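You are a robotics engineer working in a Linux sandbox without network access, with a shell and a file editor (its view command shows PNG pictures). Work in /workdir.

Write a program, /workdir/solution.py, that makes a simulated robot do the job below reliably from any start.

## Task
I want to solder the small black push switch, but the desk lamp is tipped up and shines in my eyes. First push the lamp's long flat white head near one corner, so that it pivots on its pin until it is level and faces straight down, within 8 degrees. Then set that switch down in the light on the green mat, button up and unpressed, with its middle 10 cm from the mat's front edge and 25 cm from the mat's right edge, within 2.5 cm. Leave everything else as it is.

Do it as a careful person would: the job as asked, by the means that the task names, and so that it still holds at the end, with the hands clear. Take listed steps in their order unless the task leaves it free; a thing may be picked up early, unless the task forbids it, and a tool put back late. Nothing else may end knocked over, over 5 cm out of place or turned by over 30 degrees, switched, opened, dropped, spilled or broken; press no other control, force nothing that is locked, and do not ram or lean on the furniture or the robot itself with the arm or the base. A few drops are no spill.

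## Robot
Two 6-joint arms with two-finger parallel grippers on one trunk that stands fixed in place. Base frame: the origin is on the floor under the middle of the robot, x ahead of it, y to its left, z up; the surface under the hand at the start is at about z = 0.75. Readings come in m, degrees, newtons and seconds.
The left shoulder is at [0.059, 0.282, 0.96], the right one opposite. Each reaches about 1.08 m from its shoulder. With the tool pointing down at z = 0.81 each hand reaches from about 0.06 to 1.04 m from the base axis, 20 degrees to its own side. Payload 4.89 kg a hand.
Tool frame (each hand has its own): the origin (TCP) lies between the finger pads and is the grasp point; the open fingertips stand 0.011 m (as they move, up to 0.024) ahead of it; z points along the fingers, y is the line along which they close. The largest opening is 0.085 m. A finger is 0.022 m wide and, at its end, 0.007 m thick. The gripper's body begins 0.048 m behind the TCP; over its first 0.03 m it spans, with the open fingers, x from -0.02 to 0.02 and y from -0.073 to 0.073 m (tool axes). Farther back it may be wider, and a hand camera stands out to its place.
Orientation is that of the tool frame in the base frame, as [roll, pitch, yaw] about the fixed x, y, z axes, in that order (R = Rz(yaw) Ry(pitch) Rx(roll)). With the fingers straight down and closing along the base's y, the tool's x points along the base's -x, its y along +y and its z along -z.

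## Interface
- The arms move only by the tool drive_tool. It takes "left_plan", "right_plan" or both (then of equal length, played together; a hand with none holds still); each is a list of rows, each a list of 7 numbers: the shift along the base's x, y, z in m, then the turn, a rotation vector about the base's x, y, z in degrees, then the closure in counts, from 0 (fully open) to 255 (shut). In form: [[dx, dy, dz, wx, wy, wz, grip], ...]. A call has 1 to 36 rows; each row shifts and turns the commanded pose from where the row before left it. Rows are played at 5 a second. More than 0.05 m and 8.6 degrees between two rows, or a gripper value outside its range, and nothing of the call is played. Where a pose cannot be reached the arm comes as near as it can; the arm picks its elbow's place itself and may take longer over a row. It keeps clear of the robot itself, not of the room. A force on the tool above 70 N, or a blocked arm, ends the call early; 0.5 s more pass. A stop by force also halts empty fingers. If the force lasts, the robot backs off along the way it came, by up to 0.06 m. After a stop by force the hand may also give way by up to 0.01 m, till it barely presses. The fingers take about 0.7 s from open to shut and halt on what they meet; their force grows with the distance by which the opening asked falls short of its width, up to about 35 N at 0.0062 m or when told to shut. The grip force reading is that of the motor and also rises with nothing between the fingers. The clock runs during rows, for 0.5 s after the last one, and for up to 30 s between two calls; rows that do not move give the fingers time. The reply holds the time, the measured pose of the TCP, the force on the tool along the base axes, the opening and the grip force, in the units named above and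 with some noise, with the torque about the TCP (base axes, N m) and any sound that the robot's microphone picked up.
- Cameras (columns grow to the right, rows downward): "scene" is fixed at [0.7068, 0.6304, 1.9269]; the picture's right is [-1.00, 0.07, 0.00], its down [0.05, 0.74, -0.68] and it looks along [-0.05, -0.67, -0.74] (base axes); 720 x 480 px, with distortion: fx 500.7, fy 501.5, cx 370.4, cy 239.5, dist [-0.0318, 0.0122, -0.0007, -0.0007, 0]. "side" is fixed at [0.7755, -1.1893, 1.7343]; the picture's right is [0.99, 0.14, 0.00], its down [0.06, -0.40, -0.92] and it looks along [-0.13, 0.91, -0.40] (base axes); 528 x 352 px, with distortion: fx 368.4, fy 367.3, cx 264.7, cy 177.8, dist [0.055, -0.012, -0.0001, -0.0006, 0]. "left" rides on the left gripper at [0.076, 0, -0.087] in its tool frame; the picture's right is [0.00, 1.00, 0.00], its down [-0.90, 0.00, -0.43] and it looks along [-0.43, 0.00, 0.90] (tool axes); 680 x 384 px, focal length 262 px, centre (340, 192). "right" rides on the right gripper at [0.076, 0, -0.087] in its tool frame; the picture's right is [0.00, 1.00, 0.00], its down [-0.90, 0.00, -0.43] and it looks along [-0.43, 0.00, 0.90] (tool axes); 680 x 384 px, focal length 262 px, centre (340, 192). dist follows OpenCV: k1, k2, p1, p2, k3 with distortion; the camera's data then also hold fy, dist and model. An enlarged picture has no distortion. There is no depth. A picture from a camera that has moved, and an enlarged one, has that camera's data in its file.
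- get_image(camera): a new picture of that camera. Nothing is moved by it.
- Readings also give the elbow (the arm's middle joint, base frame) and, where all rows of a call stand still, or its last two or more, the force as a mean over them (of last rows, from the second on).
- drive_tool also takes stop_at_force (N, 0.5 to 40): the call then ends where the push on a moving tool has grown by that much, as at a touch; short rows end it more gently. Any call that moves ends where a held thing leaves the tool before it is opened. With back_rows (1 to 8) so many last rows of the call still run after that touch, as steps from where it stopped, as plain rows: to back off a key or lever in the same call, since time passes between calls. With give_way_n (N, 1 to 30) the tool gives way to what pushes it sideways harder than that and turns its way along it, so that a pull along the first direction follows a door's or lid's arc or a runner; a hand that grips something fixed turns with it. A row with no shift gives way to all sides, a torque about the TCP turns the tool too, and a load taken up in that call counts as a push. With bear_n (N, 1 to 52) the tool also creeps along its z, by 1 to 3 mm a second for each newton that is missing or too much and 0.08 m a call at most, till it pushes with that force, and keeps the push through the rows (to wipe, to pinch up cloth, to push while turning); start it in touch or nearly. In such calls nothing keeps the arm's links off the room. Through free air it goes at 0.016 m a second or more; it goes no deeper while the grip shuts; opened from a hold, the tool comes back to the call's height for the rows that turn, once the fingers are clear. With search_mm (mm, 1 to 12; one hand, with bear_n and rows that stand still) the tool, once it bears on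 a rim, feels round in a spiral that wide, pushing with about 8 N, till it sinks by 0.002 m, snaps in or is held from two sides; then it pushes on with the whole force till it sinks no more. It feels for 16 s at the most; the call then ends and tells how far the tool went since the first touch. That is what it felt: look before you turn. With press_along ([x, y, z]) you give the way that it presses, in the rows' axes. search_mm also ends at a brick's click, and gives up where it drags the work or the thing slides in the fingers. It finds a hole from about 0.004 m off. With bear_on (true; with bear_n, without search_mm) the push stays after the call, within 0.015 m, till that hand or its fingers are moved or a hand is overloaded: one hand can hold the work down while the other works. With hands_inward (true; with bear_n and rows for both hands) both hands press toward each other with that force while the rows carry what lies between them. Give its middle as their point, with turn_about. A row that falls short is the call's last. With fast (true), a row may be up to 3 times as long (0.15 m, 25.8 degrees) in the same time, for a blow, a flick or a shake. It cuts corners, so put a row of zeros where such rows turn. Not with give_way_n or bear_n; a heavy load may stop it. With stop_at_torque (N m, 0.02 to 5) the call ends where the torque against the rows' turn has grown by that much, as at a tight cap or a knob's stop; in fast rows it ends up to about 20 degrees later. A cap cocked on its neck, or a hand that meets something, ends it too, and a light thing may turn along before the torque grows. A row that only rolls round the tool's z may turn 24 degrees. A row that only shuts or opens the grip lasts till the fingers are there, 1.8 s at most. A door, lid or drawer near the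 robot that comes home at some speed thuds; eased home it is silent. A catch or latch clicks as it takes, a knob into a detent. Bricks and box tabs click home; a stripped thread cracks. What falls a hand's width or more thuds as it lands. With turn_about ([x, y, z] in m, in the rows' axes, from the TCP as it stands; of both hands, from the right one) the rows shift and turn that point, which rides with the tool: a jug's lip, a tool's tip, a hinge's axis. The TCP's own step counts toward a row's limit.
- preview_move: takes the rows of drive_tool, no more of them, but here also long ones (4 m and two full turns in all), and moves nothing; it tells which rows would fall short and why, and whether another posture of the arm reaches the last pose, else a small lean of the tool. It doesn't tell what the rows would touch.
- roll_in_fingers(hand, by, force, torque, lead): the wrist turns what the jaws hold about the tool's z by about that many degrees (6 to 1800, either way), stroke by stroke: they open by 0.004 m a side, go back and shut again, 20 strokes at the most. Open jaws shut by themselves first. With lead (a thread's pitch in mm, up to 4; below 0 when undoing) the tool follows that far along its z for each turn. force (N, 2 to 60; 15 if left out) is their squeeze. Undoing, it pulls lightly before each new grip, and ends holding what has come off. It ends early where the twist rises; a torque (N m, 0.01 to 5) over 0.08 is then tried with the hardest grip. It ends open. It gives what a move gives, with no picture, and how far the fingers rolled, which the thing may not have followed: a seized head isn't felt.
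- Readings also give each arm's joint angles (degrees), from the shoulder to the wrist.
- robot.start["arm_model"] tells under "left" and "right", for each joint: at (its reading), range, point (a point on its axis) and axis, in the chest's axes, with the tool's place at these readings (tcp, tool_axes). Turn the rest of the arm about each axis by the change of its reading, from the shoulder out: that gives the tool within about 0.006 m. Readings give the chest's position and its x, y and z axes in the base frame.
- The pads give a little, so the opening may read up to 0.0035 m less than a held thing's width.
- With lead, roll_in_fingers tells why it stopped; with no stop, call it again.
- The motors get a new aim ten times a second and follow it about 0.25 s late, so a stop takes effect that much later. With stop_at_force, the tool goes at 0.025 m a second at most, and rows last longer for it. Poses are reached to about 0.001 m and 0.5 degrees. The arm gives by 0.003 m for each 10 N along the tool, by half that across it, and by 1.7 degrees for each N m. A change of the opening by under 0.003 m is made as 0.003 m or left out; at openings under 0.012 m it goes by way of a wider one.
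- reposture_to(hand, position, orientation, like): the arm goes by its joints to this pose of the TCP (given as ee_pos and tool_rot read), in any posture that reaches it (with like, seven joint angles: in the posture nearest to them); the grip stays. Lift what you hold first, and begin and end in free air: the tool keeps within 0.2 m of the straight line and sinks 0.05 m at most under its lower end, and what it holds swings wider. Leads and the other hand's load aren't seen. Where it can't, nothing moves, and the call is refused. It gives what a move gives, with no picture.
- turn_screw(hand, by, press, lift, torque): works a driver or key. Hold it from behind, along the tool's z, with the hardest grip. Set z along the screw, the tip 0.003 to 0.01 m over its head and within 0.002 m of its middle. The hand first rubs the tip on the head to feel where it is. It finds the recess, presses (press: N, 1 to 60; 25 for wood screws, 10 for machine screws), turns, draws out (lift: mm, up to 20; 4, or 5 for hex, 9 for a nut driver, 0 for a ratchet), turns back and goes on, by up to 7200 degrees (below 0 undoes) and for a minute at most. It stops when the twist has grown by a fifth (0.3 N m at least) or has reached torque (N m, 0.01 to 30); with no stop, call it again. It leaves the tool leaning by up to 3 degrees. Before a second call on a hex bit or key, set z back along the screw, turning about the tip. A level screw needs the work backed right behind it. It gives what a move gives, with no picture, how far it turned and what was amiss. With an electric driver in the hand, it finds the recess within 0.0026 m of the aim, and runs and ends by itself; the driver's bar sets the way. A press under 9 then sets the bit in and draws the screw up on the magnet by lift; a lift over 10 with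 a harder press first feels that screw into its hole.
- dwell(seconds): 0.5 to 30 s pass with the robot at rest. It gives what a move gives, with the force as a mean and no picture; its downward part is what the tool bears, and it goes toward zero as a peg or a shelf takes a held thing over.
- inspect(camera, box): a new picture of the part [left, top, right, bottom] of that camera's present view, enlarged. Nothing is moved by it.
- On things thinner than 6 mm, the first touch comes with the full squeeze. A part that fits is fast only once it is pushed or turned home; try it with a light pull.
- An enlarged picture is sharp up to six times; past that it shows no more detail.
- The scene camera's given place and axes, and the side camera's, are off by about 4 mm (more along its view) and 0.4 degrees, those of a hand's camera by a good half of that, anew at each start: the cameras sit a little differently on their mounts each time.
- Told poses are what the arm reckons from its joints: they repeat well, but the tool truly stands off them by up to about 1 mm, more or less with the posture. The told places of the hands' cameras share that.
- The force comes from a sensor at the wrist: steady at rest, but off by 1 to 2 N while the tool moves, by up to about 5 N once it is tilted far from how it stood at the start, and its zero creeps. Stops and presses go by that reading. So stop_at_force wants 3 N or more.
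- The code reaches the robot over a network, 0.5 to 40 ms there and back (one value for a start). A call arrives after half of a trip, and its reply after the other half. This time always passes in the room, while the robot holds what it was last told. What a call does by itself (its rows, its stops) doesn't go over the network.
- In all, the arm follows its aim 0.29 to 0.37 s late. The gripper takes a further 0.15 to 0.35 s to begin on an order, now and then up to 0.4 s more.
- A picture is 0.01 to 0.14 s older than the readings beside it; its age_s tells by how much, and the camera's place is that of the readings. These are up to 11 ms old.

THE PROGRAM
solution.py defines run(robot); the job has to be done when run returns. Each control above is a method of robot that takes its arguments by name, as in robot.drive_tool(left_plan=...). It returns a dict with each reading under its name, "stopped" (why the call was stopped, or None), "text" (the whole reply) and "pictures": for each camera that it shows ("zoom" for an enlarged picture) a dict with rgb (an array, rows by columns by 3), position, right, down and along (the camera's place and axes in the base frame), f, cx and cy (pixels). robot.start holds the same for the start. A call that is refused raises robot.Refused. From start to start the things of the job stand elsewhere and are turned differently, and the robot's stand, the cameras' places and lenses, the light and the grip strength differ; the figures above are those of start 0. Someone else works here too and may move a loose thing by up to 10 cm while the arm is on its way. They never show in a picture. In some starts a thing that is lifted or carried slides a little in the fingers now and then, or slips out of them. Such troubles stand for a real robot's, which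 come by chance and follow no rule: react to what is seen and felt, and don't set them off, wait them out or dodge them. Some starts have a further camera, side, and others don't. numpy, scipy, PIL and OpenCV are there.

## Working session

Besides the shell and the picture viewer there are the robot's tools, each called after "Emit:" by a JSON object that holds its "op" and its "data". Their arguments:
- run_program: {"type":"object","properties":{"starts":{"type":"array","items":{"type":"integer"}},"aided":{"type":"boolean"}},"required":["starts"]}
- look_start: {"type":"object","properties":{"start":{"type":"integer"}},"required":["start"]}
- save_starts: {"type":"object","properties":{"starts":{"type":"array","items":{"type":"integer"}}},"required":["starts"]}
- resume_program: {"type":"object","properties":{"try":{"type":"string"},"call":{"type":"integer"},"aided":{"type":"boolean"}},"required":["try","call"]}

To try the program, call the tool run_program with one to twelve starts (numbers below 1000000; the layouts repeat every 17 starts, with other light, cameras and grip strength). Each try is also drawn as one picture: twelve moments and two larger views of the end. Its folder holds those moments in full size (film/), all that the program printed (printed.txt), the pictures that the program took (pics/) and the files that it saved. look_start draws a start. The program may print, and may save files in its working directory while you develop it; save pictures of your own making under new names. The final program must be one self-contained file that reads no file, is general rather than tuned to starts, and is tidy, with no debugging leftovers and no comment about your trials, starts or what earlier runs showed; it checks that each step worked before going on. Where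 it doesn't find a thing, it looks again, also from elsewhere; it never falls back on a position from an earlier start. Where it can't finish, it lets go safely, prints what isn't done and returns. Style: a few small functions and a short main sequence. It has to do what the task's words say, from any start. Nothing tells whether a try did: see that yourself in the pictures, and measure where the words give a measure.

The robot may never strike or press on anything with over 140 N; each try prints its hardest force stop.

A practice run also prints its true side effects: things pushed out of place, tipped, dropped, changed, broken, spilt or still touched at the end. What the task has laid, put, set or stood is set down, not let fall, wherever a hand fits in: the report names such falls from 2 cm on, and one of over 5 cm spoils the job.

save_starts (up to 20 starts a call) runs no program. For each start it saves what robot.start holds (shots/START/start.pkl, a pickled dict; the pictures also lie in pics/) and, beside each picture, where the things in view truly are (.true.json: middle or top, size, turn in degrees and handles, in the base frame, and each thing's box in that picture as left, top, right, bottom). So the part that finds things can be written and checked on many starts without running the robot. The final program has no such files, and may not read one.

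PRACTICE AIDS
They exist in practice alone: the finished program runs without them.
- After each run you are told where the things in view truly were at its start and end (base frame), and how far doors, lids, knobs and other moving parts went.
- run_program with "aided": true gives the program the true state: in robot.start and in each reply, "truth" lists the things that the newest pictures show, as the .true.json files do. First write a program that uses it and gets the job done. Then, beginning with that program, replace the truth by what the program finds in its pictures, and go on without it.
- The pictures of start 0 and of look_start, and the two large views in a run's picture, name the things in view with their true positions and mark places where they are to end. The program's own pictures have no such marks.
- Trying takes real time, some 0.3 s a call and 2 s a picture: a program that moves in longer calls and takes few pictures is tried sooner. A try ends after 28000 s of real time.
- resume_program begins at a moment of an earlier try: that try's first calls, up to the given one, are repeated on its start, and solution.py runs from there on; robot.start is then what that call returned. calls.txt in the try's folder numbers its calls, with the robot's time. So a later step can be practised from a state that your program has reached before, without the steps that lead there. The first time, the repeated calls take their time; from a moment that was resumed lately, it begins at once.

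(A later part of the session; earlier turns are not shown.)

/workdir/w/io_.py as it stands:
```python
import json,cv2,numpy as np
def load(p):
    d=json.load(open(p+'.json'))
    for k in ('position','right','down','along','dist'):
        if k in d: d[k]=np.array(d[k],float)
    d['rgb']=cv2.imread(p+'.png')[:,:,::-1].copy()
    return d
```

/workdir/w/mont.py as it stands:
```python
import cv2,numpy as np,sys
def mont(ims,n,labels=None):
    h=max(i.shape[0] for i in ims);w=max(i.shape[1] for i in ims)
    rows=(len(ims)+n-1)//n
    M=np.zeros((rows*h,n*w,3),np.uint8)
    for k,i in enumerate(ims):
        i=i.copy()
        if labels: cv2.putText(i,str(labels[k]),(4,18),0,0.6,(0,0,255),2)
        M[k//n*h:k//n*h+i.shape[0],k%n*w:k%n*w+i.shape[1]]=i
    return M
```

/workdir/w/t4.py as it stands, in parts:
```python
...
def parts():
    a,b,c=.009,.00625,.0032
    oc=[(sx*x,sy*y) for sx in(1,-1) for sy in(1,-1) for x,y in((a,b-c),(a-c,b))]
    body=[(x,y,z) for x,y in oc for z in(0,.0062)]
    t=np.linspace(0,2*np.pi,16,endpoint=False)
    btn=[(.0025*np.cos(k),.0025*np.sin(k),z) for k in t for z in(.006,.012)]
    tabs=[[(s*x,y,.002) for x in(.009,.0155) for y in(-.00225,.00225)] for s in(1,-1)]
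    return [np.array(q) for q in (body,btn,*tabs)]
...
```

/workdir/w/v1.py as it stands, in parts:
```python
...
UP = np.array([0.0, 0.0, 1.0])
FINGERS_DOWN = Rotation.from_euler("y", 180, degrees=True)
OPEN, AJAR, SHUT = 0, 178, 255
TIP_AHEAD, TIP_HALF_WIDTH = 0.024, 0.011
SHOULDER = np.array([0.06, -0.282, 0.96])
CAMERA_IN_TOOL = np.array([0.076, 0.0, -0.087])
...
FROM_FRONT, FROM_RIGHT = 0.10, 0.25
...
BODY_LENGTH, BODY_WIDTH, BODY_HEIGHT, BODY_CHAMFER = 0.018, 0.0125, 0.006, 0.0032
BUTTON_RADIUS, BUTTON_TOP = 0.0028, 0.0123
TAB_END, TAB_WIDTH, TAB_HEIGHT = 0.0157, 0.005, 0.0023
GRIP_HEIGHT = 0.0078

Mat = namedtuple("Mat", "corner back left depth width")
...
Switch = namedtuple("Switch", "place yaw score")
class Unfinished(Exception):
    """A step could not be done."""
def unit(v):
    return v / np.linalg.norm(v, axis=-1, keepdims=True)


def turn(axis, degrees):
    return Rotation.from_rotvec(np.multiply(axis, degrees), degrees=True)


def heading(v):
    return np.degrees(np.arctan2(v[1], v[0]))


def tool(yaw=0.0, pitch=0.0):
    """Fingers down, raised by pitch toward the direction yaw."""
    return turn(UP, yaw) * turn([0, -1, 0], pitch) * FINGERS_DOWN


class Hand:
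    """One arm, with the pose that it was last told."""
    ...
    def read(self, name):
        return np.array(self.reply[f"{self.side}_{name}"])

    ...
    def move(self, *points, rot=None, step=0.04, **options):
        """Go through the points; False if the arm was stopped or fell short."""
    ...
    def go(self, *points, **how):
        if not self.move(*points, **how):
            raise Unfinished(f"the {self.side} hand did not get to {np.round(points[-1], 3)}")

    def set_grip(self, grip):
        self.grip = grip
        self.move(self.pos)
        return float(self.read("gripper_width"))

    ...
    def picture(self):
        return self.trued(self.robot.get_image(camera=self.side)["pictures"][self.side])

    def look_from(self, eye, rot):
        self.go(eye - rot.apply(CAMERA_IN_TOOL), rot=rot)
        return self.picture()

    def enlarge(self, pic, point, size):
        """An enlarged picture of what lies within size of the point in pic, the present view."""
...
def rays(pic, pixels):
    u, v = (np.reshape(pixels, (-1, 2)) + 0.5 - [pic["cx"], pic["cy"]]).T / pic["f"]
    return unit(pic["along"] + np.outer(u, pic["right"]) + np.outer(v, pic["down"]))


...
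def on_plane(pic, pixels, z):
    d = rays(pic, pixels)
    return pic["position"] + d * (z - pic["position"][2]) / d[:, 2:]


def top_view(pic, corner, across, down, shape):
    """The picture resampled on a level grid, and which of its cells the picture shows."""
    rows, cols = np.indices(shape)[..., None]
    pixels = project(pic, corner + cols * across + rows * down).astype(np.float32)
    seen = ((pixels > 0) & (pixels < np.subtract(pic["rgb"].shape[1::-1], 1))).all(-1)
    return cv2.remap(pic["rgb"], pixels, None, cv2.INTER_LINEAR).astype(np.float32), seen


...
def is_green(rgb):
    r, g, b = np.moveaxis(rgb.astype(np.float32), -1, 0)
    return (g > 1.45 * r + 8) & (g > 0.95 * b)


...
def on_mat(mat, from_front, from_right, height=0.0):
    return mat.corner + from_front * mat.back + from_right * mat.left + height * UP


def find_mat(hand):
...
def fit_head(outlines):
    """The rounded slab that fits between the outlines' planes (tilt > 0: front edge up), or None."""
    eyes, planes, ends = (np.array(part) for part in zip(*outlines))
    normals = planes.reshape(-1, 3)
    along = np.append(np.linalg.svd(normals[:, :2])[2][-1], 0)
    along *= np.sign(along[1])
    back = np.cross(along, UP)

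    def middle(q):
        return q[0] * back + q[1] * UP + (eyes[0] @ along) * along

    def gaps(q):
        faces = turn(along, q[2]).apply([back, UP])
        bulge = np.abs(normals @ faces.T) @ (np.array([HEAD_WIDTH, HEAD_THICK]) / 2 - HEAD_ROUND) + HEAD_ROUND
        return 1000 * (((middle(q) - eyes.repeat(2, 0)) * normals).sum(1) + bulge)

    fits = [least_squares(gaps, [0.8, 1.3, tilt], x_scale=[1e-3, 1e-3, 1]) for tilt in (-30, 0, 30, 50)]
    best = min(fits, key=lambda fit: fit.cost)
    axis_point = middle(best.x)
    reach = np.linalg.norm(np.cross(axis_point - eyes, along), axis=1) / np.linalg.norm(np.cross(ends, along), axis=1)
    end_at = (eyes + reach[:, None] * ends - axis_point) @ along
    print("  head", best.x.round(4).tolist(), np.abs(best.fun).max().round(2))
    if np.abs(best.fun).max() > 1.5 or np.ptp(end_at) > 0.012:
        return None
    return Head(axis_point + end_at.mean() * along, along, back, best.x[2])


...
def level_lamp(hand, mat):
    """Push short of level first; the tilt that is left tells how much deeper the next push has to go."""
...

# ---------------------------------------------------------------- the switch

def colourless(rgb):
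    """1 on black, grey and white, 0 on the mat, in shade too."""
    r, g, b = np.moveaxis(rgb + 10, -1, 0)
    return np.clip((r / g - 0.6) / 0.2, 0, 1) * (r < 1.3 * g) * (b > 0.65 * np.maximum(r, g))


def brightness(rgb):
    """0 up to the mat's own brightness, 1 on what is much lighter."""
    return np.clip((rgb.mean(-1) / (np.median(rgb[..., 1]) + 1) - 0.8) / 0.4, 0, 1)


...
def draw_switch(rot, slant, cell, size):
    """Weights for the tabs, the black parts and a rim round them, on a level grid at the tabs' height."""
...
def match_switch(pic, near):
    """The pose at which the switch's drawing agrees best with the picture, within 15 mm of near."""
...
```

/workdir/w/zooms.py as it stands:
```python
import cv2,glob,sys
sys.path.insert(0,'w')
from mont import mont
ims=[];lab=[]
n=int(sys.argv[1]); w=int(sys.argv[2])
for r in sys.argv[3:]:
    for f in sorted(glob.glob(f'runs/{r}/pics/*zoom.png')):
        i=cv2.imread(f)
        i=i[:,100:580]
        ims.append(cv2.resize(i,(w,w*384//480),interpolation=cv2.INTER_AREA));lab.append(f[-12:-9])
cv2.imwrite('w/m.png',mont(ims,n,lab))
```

```bash
cd /workdir && grep -E "'wire'|wired" runs/011_start27/printed.txt | grep -v "0.736, 0.07" | grep -v "0.154" | cut -c1-220; python w/zooms.py 4 400 011_start27; ls runs/011_start27/pics | head -50
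```

```text
['lamp head', 'push switch', 'craft mat', 'push switch button', 'wire', 'wire', 'wired led', 'craft mat', 'glued pencil', 'battery clip', 'taped battery', 'wire', 'glued pencil', 'pencil', 'wire', 'release card']
[0, 0, 0] {'name': 'wire', 'centre': [0.789, -0.049, 0.755], 'corners': [[0.798, -0.026, 0.754], [0.798, -0.026, 0.754], [0.79, -0.072, 0.761], [0.79, -0.072, 0.761]], 'top_z': 0.761}
[0, 0, 0] {'name': 'wire', 'centre': [0.78, -0.053, 0.754], 'corners': [[0.802, -0.026, 0.755], [0.802, -0.026, 0.755], [0.779, -0.084, 0.753], [0.781, -0.087, 0.753]], 'top_z': 0.755}
[0, 0, 0] {'name': 'wired led', 'centre': [0.806, -0.02, 0.756], 'size': [0.022, 0.01, 0.006], 'yaw': 21.0, 'tilt': 0, 'foot_top_z': [0.753, 0.759]}
[0, 0, 0.003] {'name': 'wire', 'centre': [0.789, -0.049, 0.756], 'corners': [[0.798, -0.026, 0.754], [0.798, -0.026, 0.754], [0.79, -0.072, 0.763], [0.79, -0.072, 0.763]], 'top_z': 0.763}
[0, 0, 0.003] {'name': 'wire', 'centre': [0.78, -0.053, 0.754], 'corners': [[0.802, -0.026, 0.755], [0.802, -0.026, 0.755], [0.779, -0.084, 0.753], [0.781, -0.087, 0.753]], 'top_z': 0.755}
[0, 0, 0.003] {'name': 'wired led', 'centre': [0.806, -0.02, 0.756], 'size': [0.022, 0.01, 0.006], 'yaw': 21.0, 'tilt': 0, 'foot_top_z': [0.753, 0.759]}
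[0, 0, 0.008] {'name': 'wire', 'centre': [0.789, -0.048, 0.758], 'corners': [[0.798, -0.026, 0.754], [0.798, -0.026, 0.754], [0.788, -0.068, 0.767], [0.789, -0.07, 0.769]], 'top_z': 0.769}
[0, 0, 0.008] {'name': 'wire', 'centre': [0.78, -0.053, 0.754], 'corners': [[0.802, -0.026, 0.755], [0.802, -0.026, 0.755], [0.779, -0.084, 0.753], [0.781, -0.087, 0.753]], 'top_z': 0.755}
[0, 0, 0.008] {'name': 'wired led', 'centre': [0.806, -0.02, 0.756], 'size': [0.022, 0.01, 0.006], 'yaw': 21.0, 'tilt': 0, 'foot_top_z': [0.753, 0.759]}
[0, 0, 0.014] {'name': 'wire', 'centre': [0.788, -0.047, 0.761], 'corners': [[0.798, -0.026, 0.755], [0.798, -0.026, 0.755], [0.787, -0.066, 0.772], [0.789, -0.068, 0.774]], 'top_z': 0.774}
[0, 0, 0.014] {'name': 'wire', 'centre': [0.779, -0.051, 0.756], 'corners': [[0.802, -0.026, 0.756], [0.802, -0.026, 0.756], [0.773, -0.08, 0.757], [0.776, -0.086, 0.757]], 'top_z': 0.757}
[0, 0, 0.014] {'name': 'wired led', 'centre': [0.806, -0.02, 0.756], 'size': [0.022, 0.01, 0.006], 'yaw': 21.0, 'tilt': 9, 'foot_top_z': [0.752, 0.76]}
[-0.01, 0, 0.014] {'name': 'wire', 'centre': [0.782, -0.045, 0.76], 'corners': [[0.795, -0.026, 0.754], [0.795, -0.026, 0.754], [0.778, -0.066, 0.772], [0.778, -0.066, 0.772]], 'top_z': 0.772}
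[-0.01, 0, 0.014] {'name': 'wire', 'centre': [0.774, -0.049, 0.755], 'corners': [[0.799, -0.026, 0.756], [0.799, -0.026, 0.756], [0.767, -0.08, 0.758], [0.768, -0.083, 0.758]], 'top_z': 0.758}
[-0.01, 0, 0.014] {'name': 'wired led', 'centre': [0.804, -0.02, 0.756], 'size': [0.022, 0.01, 0.006], 'yaw': 15.0, 'tilt': 13, 'foot_top_z': [0.752, 0.761]}
[-0.02, 0, 0.014] {'name': 'wire', 'centre': [0.779, -0.044, 0.759], 'corners': [[0.795, -0.026, 0.754], [0.795, -0.026, 0.754], [0.768, -0.064, 0.77], [0.768, -0.064, 0.77]], 'top_z': 0.77}
[-0.02, 0, 0.014] {'name': 'wire', 'centre': [0.774, -0.049, 0.755], 'corners': [[0.799, -0.026, 0.756], [0.799, -0.026, 0.756], [0.767, -0.08, 0.758], [0.768, -0.083, 0.758]], 'top_z': 0.758}
[-0.02, 0, 0.014] {'name': 'wired led', 'centre': [0.804, -0.02, 0.756], 'size': [0.022, 0.01, 0.006], 'yaw': 15.0, 'tilt': 13, 'foot_top_z': [0.752, 0.761]}
[-0.04, 0, 0.014] {'name': 'wire', 'centre': [0.774, -0.049, 0.754], 'corners': [[0.799, -0.025, 0.755], [0.799, -0.025, 0.755], [0.766, -0.077, 0.755], [0.768, -0.083, 0.755]], 'top_z': 0.755}
[-0.04, 0, 0.014] {'name': 'wire', 'centre': [0.783, -0.046, 0.756], 'corners': [[0.795, -0.025, 0.754], [0.795, -0.025, 0.754], [0.782, -0.07, 0.762], [0.782, -0.07, 0.762]], 'top_z': 0.762}
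[-0.04, 0, 0.014] {'name': 'wired led', 'centre': [0.804, -0.02, 0.756], 'size': [0.022, 0.01, 0.006], 'yaw': 14.0, 'tilt': 10, 'foot_top_z': [0.752, 0.761]}
[-0.06, 0, 0.014] {'name': 'wire', 'centre': [0.774, -0.049, 0.754], 'corners': [[0.799, -0.025, 0.755], [0.799, -0.025, 0.755], [0.766, -0.077, 0.753], [0.768, -0.082, 0.753]], 'top_z': 0.755}
[-0.06, 0, 0.014] {'name': 'wire', 'centre': [0.784, -0.046, 0.755], 'corners': [[0.795, -0.025, 0.754], [0.795, -0.025, 0.754], [0.783, -0.07, 0.759], [0.783, -0.07, 0.759]], 'top_z': 0.759}
[-0.06, 0, 0.014] {'name': 'wired led', 'centre': [0.804, -0.02, 0.756], 'size': [0.022, 0.01, 0.006], 'yaw': 14.0, 'tilt': 2, 'foot_top_z': [0.753, 0.759]}
057_right.json
057_right.png
059_right.json
059_right.png
060_zoom.json
060_zoom.png
063_right.json
063_right.png
064_zoom.json
064_zoom.png
066_right.json
066_right.png
067_zoom.json
067_zoom.png
069_right.json
069_right.png
070_zoom.json
070_zoom.png
072_right.json
072_right.png
073_zoom.json
073_zoom.png
075_right.json
075_right.png
076_zoom.json
076_zoom.png
079_right.json
079_right.png
080_zoom.json
080_zoom.png
082_right.json
082_right.png
083_zoom.json
083_zoom.png
```

View /workdir/w/m.png

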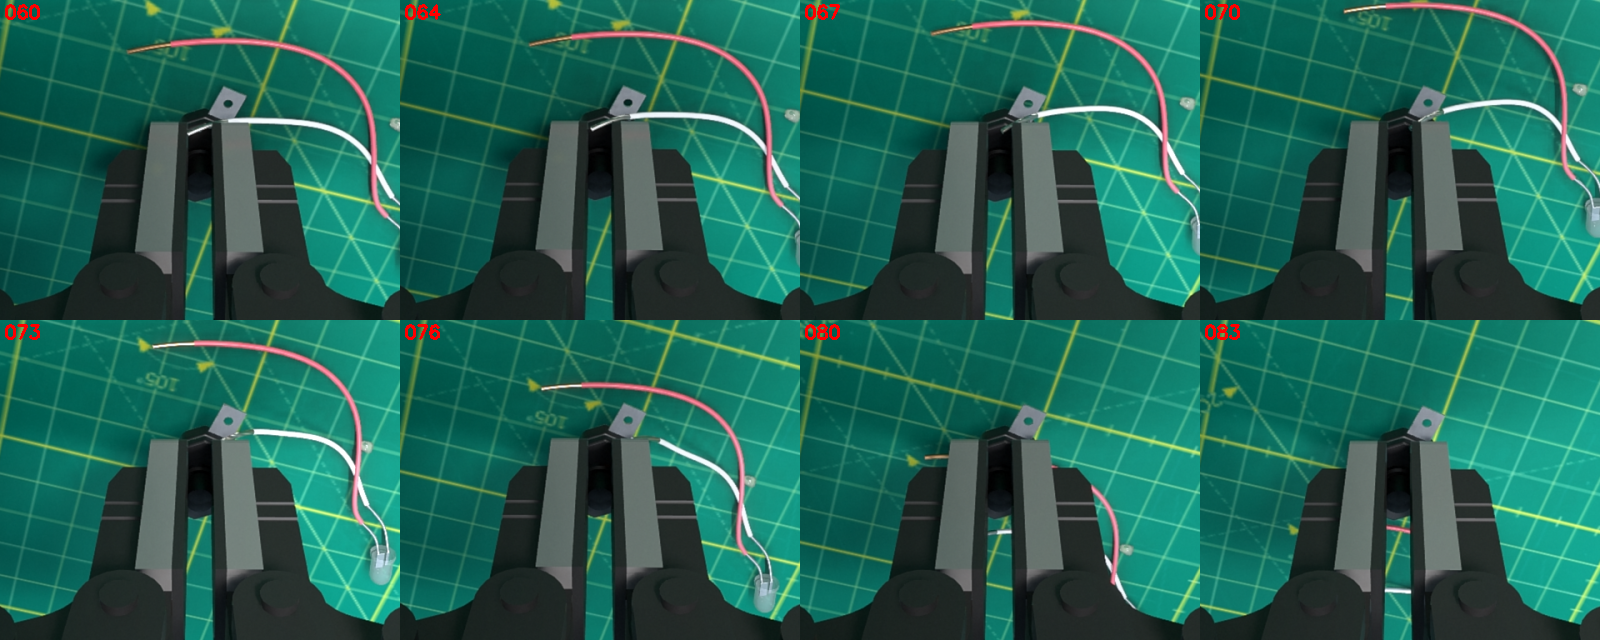

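```bash
cd /workdir && cp w/v1.py solution.py && cat > w/t8.py <<'E'
import sys,glob,re,json; sys.path[:0]=['w','.']
import numpy as np,cv2
from io_ import load
from mont import mont
from v1 import *
import io,contextlib
ims=[];lab=[]
for r in sorted(glob.glob('runs/009*')+glob.glob('runs/010*')):
    z=sorted(glob.glob(r+'/pics/*zoom.png'))[1]
    pic=load(z[:-4])
    near=on_plane(pic,np.array([[340,192]]),0.755)[0]; near[2]=0.753
    with contextlib.redirect_stdout(io.StringIO()): sw=match_switch(pic,near)
    cell,field=0.0003,231
    corner = sw.place + [-cell * (field // 2), -cell * (field // 2), TAB_HEIGHT]
    rgb,seen=top_view(pic, corner, np.array([cell, 0, 0]), np.array([0, cell, 0]), (field, field))
    sight=sw.place-pic['position']
    tabs,black,rim=draw_switch(turn(UP,sw.yaw),-sight[:2]/sight[2],cell,field)
    gap=ndimage.distance_transform_edt(tabs+black==0)*cell
    things=((colourless(rgb)*brightness(rgb)>0.8)|(rgb[...,0]>1.3*rgb[...,1]))&seen&(gap>0.0015)
    off=np.argwhere(things)[:,::-1]-field//2
    w=np.exp(-gap[things]/0.004)
    push=-(w@unit(off))*cell**2*1e6
    print(r,sw.score.__round__(2),push.round(1),round(heading(push)))
    v=np.uint8(rgb[...,::-1]).copy(); m=v.copy(); m[things]=(255,0,255); m[gap==0]=(0,255,255)
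    c=field//2; e=c+unit(push)*66
    cv2.arrowedLine(m,(c,c),(int(e[0]),int(e[1])),(255,0,0),2)
    ims.append(np.hstack([v,m])[::-1].copy());lab.append(r[9:])
cv2.imwrite('w/m.png',mont(ims,3,lab))
E
python w/t8.py
```

```text
runs/009_start4 0.78 [ 6.6 -2.1] -17
runs/009_start9 0.79 [ 0.4 -4.9] -86
runs/010_start17 0.8 [  2.2 -10.9] -79
runs/010_start18 0.78 [ 1.5 -4.2] -71
runs/010_start19 0.83 [ 2.7 -3.1] -49
runs/010_start20 0.78 [ 7.  -1.2] -10
runs/010_start23 0.72 [-13.3  -1.9] -172
runs/010_start24 0.8 [ 1.5 -3.6] -67
runs/010_start25 0.82 [ 5.2 -8.6] -59
runs/010_start27 0.78 [ 4.8 -3.1] -32
```

View /workdir/w/m.png

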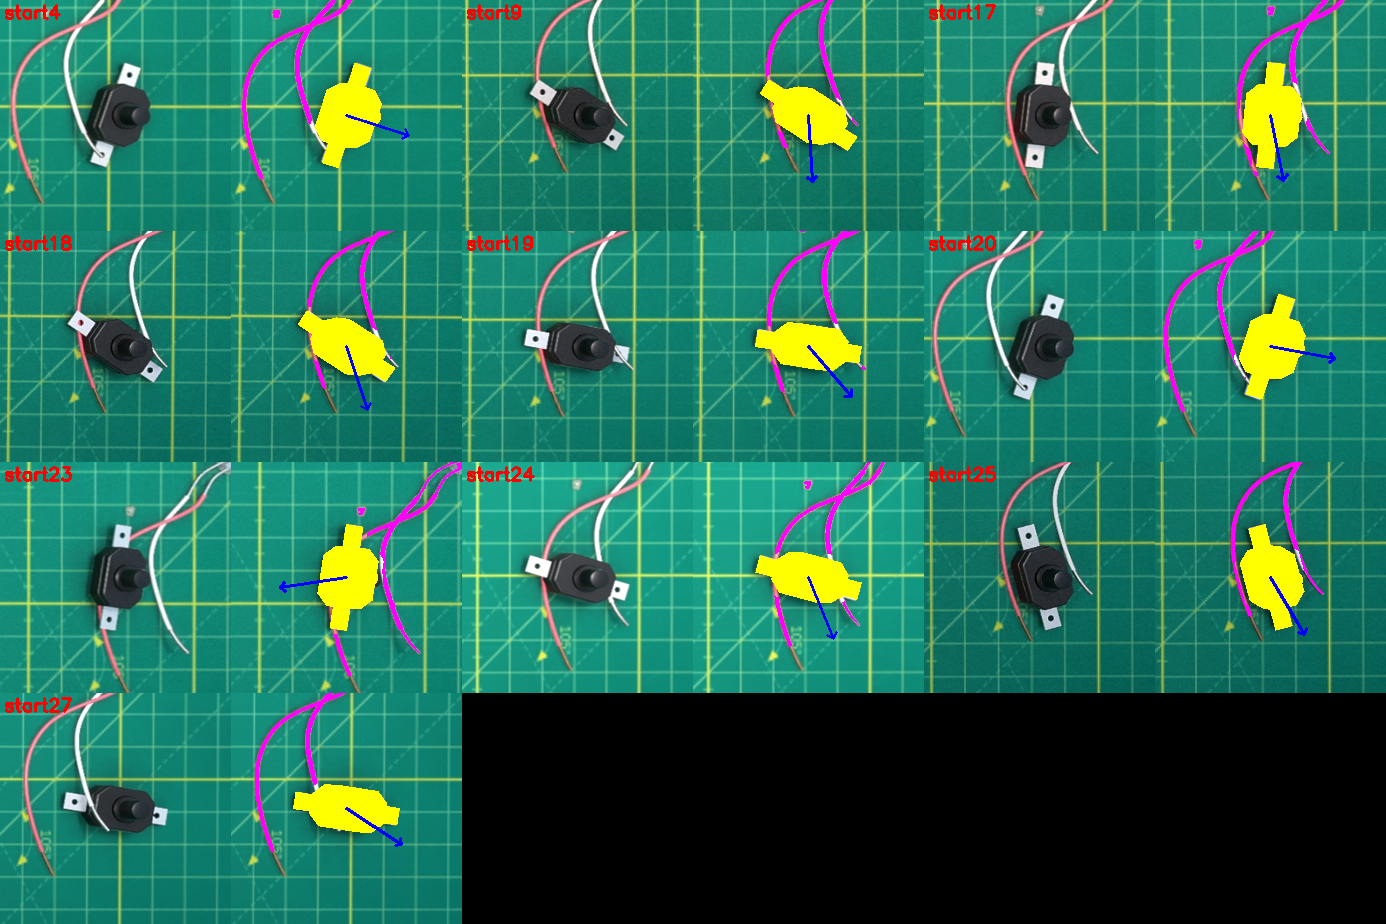

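```bash
cd /workdir && python - <<'E'
s=open('w/v1.py').read()
head=s[:s.index('# ---------------------------------------------------------------- the switch')]
head=head.replace('OPEN, AJAR, SHUT = 0, 178, 255','OPEN, AJAR, SHUT = 0, 205, 255')
head=head.replace('SHOULDER = np.array([0.06, -0.282, 0.96])','REACH_CENTRE = np.array([0.06, -0.42])')
head=head.replace('GRIP_HEIGHT = 0.0078\n','GRIP_HEIGHT, CARRY_HEIGHT, RELEASE_HEIGHT = 0.0078, 0.014, 0.003\nCELL, FIELD, MATCH = 0.0003, 231, 0.55\n')
tail='''# ---------------------------------------------------------------- seeing the switch

def colourless(rgb):
    """1 on black, grey and white, 0 on the mat, in shade too."""
    r, g, b = np.moveaxis(rgb + 10, -1, 0)
    return np.clip((r / g - 0.6) / 0.2, 0, 1) * (r < 1.3 * g) * (b > 0.65 * np.maximum(r, g))


def brightness(rgb):
    """0 up to the mat's own brightness, 1 on what is much lighter."""
    return np.clip((rgb.mean(-1) / (np.median(rgb[..., 1]) + 1) - 0.8) / 0.4, 0, 1)


def surroundings(pic, place):
    """The top view round a place on the mat, at the height of the switch's tabs."""
    corner = place + [-CELL * (FIELD // 2), -CELL * (FIELD // 2), TAB_HEIGHT]
    return top_view(pic, corner, np.array([CELL, 0, 0]), np.array([0, CELL, 0]), (FIELD, FIELD))[0]


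def switch_parts():
    """Corner points of the convex parts: the two tabs, then the body and the button."""
    a, b, c = BODY_LENGTH / 2, BODY_WIDTH / 2, BODY_CHAMFER
    tabs = [[(s * x, t * TAB_WIDTH / 2, TAB_HEIGHT) for x in (a, TAB_END) for t in (1, -1)] for s in (1, -1)]
    body = [(s * x, t * y, z) for s in (1, -1) for t in (1, -1)
            for x, y in ((a, b - c), (a - c, b)) for z in (0, BODY_HEIGHT)]
    button = [(BUTTON_RADIUS * np.cos(t), BUTTON_RADIUS * np.sin(t), z)
              for t in np.arange(12) * np.pi / 6 for z in (BODY_HEIGHT, BUTTON_TOP)]
    return [np.array(part) for part in (*tabs, body, button)]


def draw_switch(pic, place, yaw, size):
    """How a switch standing there would show in the top view: 1 on its tabs, 2 on its black parts."""
    sight = place - pic["position"]
    drawing = np.zeros((size, size), np.uint8)
    for part, label in zip(switch_parts(), (1, 1, 2, 2)):
        points = turn(UP, yaw).apply(part)
        flat = points[:, :2] - np.outer(points[:, 2] - TAB_HEIGHT, sight[:2] / sight[2])
        cv2.fillConvexPoly(drawing, cv2.convexHull(np.int32(16 * (flat / CELL + size // 2))), label, shift=4)
    return drawing


def match_switch(pic, near):
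    """The switch within 15 mm of near, where its drawing agrees best with the picture, or None."""
    rgb, size, found = surroundings(pic, near), 131, []
    plain = cv2.medianBlur(np.float32(colourless(rgb)), 5)
    shown = np.float32(np.dstack([plain, plain * brightness(rgb)]))
    for yaw in range(-90, 90, 3):
        drawing = draw_switch(pic, near, yaw, size)
        grown = cv2.dilate(drawing, cv2.getStructuringElement(cv2.MORPH_ELLIPSE, (17, 17)))
        tabs, black, rim = (part / part.sum() for part in (drawing == 1, drawing == 2, (grown > 0) & (drawing == 0)))
        weights = np.float32(np.dstack([0.6 * black + 0.2 * tabs - 0.7 * rim, 0.2 * tabs - 0.5 * black]))
        _, score, _, at = cv2.minMaxLoc(cv2.matchTemplate(shown, weights, cv2.TM_CCORR))
        found.append(Switch(near + CELL * np.append(np.add(at, size // 2 - FIELD // 2), 0), yaw, score))
    best = max(found, key=lambda switch: switch.score)
    print("  switch", best.place.round(4), best.yaw, round(best.score, 2))
    return best if best.score > MATCH else None


def dark_spots(pic, mat):
    """Places on the mat where the picture shows something black of about the switch's size."""
    cell = 0.001
    rgb, seen = top_view(pic, on_mat(mat, 0, 0, TAB_HEIGHT), cell * mat.left, cell * mat.back,
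                         (int(mat.depth / cell), int(mat.width / cell)))
    dark = np.ones(seen.shape, np.float32)
    dark[seen] = colourless(rgb[seen]) * (1 - brightness(rgb[seen]))
    spot = cv2.blur(dark, (11, 11)) - cv2.blur(dark, (35, 35), borderType=cv2.BORDER_REPLICATE)
    peaks = np.argwhere((spot == ndimage.maximum_filter(spot, 25)) & (spot > 0.25) & seen)
    return [on_mat(mat, *(cell * peak)) for peak in sorted(peaks, key=lambda peak: -spot[tuple(peak)])[:4]]


def find_switch(hand, mat):
    """Look the mat over from one place after another."""
    hand.grip = OPEN
    for from_front, from_right, pitch in ((0.05, 0.25, 15), (0.0, 0.30, 0), (0.1, 0.15, 20), (0.1, 0.36, 20)):
        pic = hand.look_from(on_mat(mat, from_front, from_right, 0.28), tool(heading(mat.back), pitch))
        for spot in dark_spots(pic, mat):
            switch = match_switch(hand.enlarge(pic, spot, 0.035), spot)
            if switch:
                return switch
    raise Unfinished("the switch was not found")


def way_out(pic, switch):
    """A short level shift that draws the switch away from a white lead that curls up beside or over it."""
    rgb = surroundings(pic, switch.place)
    gap = CELL * ndimage.distance_transform_edt(draw_switch(pic, switch.place, switch.yaw, FIELD) == 0)
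    lead = (colourless(rgb) * brightness(rgb) > 0.6) & (gap > 0.0015)
    away = np.exp(-gap[lead] / 0.004) @ unit(FIELD // 2 - np.argwhere(lead)[:, ::-1])
    print("  away", away.round(1))
    return 0.02 * np.append(away, 0) / max(np.linalg.norm(away), 8)


# ---------------------------------------------------------------- moving the switch

def true_up_camera(hand):
    """Learn the camera's offset on its mount from where the shut fingertips show before the mat."""
    tip = hand.read("ee_pos") + hand.rot.apply([TIP_HALF_WIDTH, 0, TIP_AHEAD])
    zoom = hand.enlarge(hand.picture(), tip, 0.018)
    solid = cv2.morphologyEx(np.uint8(~is_green(cv2.blur(zoom["rgb"], (3, 3)))), cv2.MORPH_OPEN, np.ones((21, 21)))
    labels = cv2.connectedComponents(solid)[1]
    fingers = labels == np.bincount(labels[-1], solid[-1]).argmax()
    top = np.argmax(fingers.sum(1) > 0.006 * zoom["f"] / np.linalg.norm(tip - zoom["position"]))
    ray = rays(zoom, [np.nonzero(fingers[top + 3:top + 13])[1].mean(), top])[0]
    error = zoom["position"] + ray * ((tip - zoom["position"]) @ ray) - tip
    print("  camera", hand.rot.inv().apply(error).round(4))
    if np.linalg.norm(error) < 0.01:
        hand.camera_error += hand.rot.inv().apply(error)


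def feel_mat(hand, mat, spot):
    """The mat with its height as the fingertips feel it at a bare spot."""
    hand.grip = SHUT
    hand.go(spot + 0.08 * UP, rot=tool())
    true_up_camera(hand)
    hand.go(spot + (TIP_AHEAD + 0.012) * UP, step=0.02)
    hand.move(spot + (TIP_AHEAD - 0.012) * UP, step=0.001, stop_at_force=3)
    height = hand.pos[2] - TIP_AHEAD
    hand.go(spot + 0.08 * UP)
    print("  mat touch", round(height, 4))
    return mat._replace(corner=np.append(mat.corner[:2], height))


def grip_pose(place):
    """The TCP's place and turn at which the fingertips hold the button's sides; far out the hand leans."""
    out = np.append(place[:2] - REACH_CENTRE, 0)
    lean = np.interp(np.linalg.norm(out), [0.88, 1.02], [1, 32])
    overhang = min(TIP_HALF_WIDTH, 0.001 / np.tan(np.radians(lean)))
    rot = tool(heading(out), lean)
    return place + GRIP_HEIGHT * UP - overhang * unit(out) - rot.apply([TIP_HALF_WIDTH, 0, TIP_AHEAD]), rot


def holds_button(hand):
    return abs(hand.read("gripper_width") - 2 * BUTTON_RADIUS) < 0.0025


def take_switch(hand, switch):
    """Look closely, grip the button's sides and lift the switch clear of the leads; True if it came along."""
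    tcp, rot = grip_pose(switch.place)
    hand.go(tcp + 0.045 * UP, rot=rot)
    pic = hand.enlarge(hand.picture(), switch.place, 0.035)
    switch = match_switch(pic, switch.place)
    if not switch:
        return None
    tcp, rot = grip_pose(switch.place)
    aside = way_out(pic, switch)
    hand.grip = AJAR
    hand.go(tcp + 0.012 * UP, rot=rot, step=0.012)
    if not hand.move(tcp, step=0.003, stop_at_force=4):
        return None
    print("  at", (hand.read("ee_pos") - tcp).round(4), hand.read("gripper_width"))
    hand.set_grip(SHUT)
    hand.enlarge(hand.picture(), switch.place, 0.03)
    if holds_button(hand) and hand.move(tcp + 0.002 * UP, tcp + aside + CARRY_HEIGHT * UP, step=0.003):
        hand.enlarge(hand.picture(), switch.place + aside, 0.04)
        return tcp - switch.place
    return None


def move_switch(hand, switch, goal):
    """Carry the switch low over the mat to the goal; True if it stayed in the fingers until set down."""
    hold = take_switch(hand, switch)
    done = (hold is not None and holds_button(hand)
            and hand.move(goal + hold + CARRY_HEIGHT * UP, step=0.012) and holds_button(hand)
            and hand.move(goal + hold + RELEASE_HEIGHT * UP, step=0.002, stop_at_force=3) and holds_button(hand))
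    print("  moved", done, hand.read("gripper_width"), hand.reply["stopped"])
    hand.set_grip(AJAR)
    hand.go(hand.pos + 0.04 * UP, step=0.015)
    return done


def place_switch(hand, mat):
    mat = feel_mat(hand, mat, on_mat(mat, FROM_FRONT, FROM_RIGHT))
    goal = on_mat(mat, FROM_FRONT, FROM_RIGHT)
    switch = find_switch(hand, mat)
    for _ in range(12):
        set_down = move_switch(hand, switch, goal)
        switch = find_switch(hand, mat)
        off = np.linalg.norm(switch.place - goal)
        if set_down and off < 0.012:
            print(f"switch set down {1000 * off:.0f} mm from its spot")
            return
    raise Unfinished("the switch is not set down on its spot")


def run(robot):
    hand = Hand(robot, "right")
    try:
        mat = find_mat(hand)
        level_lamp(hand, mat)
        place_switch(hand, mat)
    except (Unfinished, robot.Refused) as why:
        print("not done:", why)
    hand.grip = OPEN
    hand.move(np.append(hand.home[:2], hand.pos[2]), hand.home, rot=tool())
'''
open('solution.py','w').write(head+tail)
E
python -c "import solution"; sed -i 's/print("  head", best.x.round(4).tolist(), np.abs(best.fun).max().round(2))/print("  head", best.x[2].round(1), np.abs(best.fun).max().round(2))/' solution.py
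```

```text
(no output)
```

Emit:
{"op": "run_program", "data": {"starts": [27,44,24,19]}}

```text
start 27: the program ran to its end; ended at 83 s after 59 calls; force stops 0; side effects: none; picture: runs/012_start27/film.png
truly, at the start (base frame, m): lamp head middle [0.811, 0.105, 1.337], turned to -38.0 degrees (shut -40.0, open 40.0); push switch middle [0.798, -0.069, 0.756], turned 171.0 degrees; craft mat top [0.691, 0.0, 0.753], turned -90.0 degrees
truly, at the end (base frame, m): lamp head middle [0.81, 0.105, 1.337], turned to 0.3 degrees (shut -40.0, open 40.0); push switch middle [0.641, -0.056, 0.756], turned 170.0 degrees; craft mat top [0.691, 0.0, 0.753], turned -90.0 degrees
truly, parts that move: lamp head turns from -40 (shut) to 40 (open) degrees: -38 at the start, -38 to 0.3 on the way, 0.3 at the end; glue gun trigger slides from 0 (shut) to 10 (open) mm: -0 at the start, -0 to -0 on the way, -0 at the end; push switch button slides from 0 (shut) to 2 (open) mm: -0 at the start, -0 to -0 on the way, -0 at the end
  head 37.0 0.84
  head 9.9 0.47
  head 3.7 0.32
  head -1.0 0.33
lamp head level within 1.0 degrees
  camera [-0.0021 -0.0007 -0.0013]
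  mat touch 0.7527
  switch [ 0.7944 -0.068   0.7527] -9 0.76
  switch [ 0.7956 -0.0701  0.7527] -9 0.75
  away [ 30.5 -27.5]
  at [-0.0007 -0.0002 -0.0002] 0.0167
  moved True 0.0056 None
  switch [ 0.6402 -0.0544  0.7527] -9 0.81
switch set down 2 mm from its spot

start 44: the program ran to its end; ended at 70 s after 51 calls; force stops 0; side effects: none; picture: runs/012_start44/film.png
truly, at the start (base frame, m): lamp head middle [0.811, 0.105, 1.337], turned to -38.0 degrees (shut -40.0, open 40.0); push switch middle [0.798, -0.069, 0.756], turned 171.0 degrees; craft mat top [0.691, 0.0, 0.753], turned -90.0 degrees
truly, at the end (base frame, m): lamp head middle [0.81, 0.105, 1.337], turned to -5.2 degrees (shut -40.0, open 40.0); push switch middle [0.641, -0.05, 0.756], turned 170.0 degrees; craft mat top [0.691, 0.0, 0.753], turned -90.0 degrees
truly, parts that move: lamp head turns from -40 (shut) to 40 (open) degrees: -38 at the start, -38 to -5.2 on the way, -5.2 at the end; glue gun trigger slides from 0 (shut) to 10 (open) mm: -0 at the start, -0 to -0 on the way, -0 at the end; push switch button slides from 0 (shut) to 2 (open) mm: -0 at the start, -0 to -0 on the way, -0 at the end
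  head 36.7 0.42
  head 12.6 0.71
  head 2.9 0.05
lamp head level within 2.9 degrees
  camera [-0.0018 -0.0014 -0.0012]
  mat touch 0.7532
  switch [ 0.796  -0.0695  0.7532] -9 0.82
  switch [ 0.796  -0.0698  0.7532] -9 0.83
  away [ 35.3 -33. ]
  at [-0.0003  0.0003  0.0002] 0.0164
  moved True 0.0055 None
  switch [0.9394 0.296  0.7532] 0 0.02
  switch [ 0.6401 -0.0504  0.7532] -9 0.85
switch set down 1 mm from its spot

start 24: the program ran to its end; ended at 72 s after 50 calls; force stops 0; side effects: none; picture: runs/012_start24/film.png
truly, at the start (base frame, m): lamp head middle [0.911, 0.155, 1.337], turned to -38.0 degrees (shut -40.0, open 40.0); push switch middle [0.88, -0.011, 0.757], turned 163.0 degrees; craft mat top [0.791, 0.05, 0.753], turned -90.0 degrees
truly, at the end (base frame, m): lamp head middle [0.91, 0.155, 1.337], turned to -2.7 degrees (shut -40.0, open 40.0); push switch middle [0.743, 0.0, 0.756], turned 167.0 degrees; craft mat top [0.791, 0.05, 0.753], turned -90.0 degrees
truly, parts that move: lamp head turns from -40 (shut) to 40 (open) degrees: -38 at the start, -38 to -2.7 on the way, -2.7 at the end; glue gun trigger slides from 0 (shut) to 10 (open) mm: -0 at the start, -0 to -0 on the way, -0 at the end; push switch button slides from 0 (shut) to 2 (open) mm: -0 at the start, -0 to -0 on the way, -0 at the end
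  head 37.1 0.31
  head 7.0 0.16
  head 1.7 0.02
lamp head level within 1.7 degrees
  camera [ 0.0002 -0.0001  0.0001]
  mat touch 0.7527
  switch [ 0.8778 -0.0091  0.7527] -15 0.8
  switch [ 0.8778 -0.0106  0.7527] -18 0.78
  away [-39.8 -25.6]
  at [ 0.0006  0.0002 -0.0001] 0.0168
  moved True 0.0056 None
  switch [0.7436 0.0012 0.7527] -12 0.8
switch set down 4 mm from its spot

start 19: the program ran to its end; ended at 56 s after 41 calls; force stops 0; side effects: none; picture: runs/012_start19/film.png
truly, at the start (base frame, m): lamp head middle [0.811, 0.055, 1.337], turned to -38.0 degrees (shut -40.0, open 40.0); push switch middle [0.782, -0.118, 0.756], turned 170.0 degrees; craft mat top [0.691, -0.05, 0.753], turned -90.0 degrees
truly, at the end (base frame, m): lamp head middle [0.81, 0.055, 1.337], turned to -1.3 degrees (shut -40.0, open 40.0); push switch middle [0.64, -0.095, 0.756], turned 169.0 degrees; craft mat top [0.691, -0.05, 0.753], turned -90.0 degrees
truly, parts that move: lamp head turns from -40 (shut) to 40 (open) degrees: -38 at the start, -38 to -1.3 on the way, -1.3 at the end; glue gun trigger slides from 0 (shut) to 10 (open) mm: -0 at the start, -0 to -0 on the way, -0 at the end; push switch button slides from 0 (shut) to 2 (open) mm: -0 at the start, -0 to -0 on the way, -0 at the end
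  head 37.5 0.63
  head 0.4 0.3
lamp head level within 0.4 degrees
  camera [0.0017 0.0016 0.0009]
  mat touch 0.7537
  switch [ 0.7788 -0.116   0.7537] -9 0.81
  switch [ 0.7806 -0.1181  0.7537] -9 0.83
  away [-26.3 -36.2]
  at [-0.0003 -0.0002  0.0005] 0.0164
  moved True 0.0056 None
  switch [ 0.6371 -0.0933  0.7537] -12 0.84
switch set down 4 mm from its spot
```

```bash
cd /workdir && python w/zooms.py 6 270 012_start27 012_start44 012_start24 012_start19
```

```text
(no output)
```

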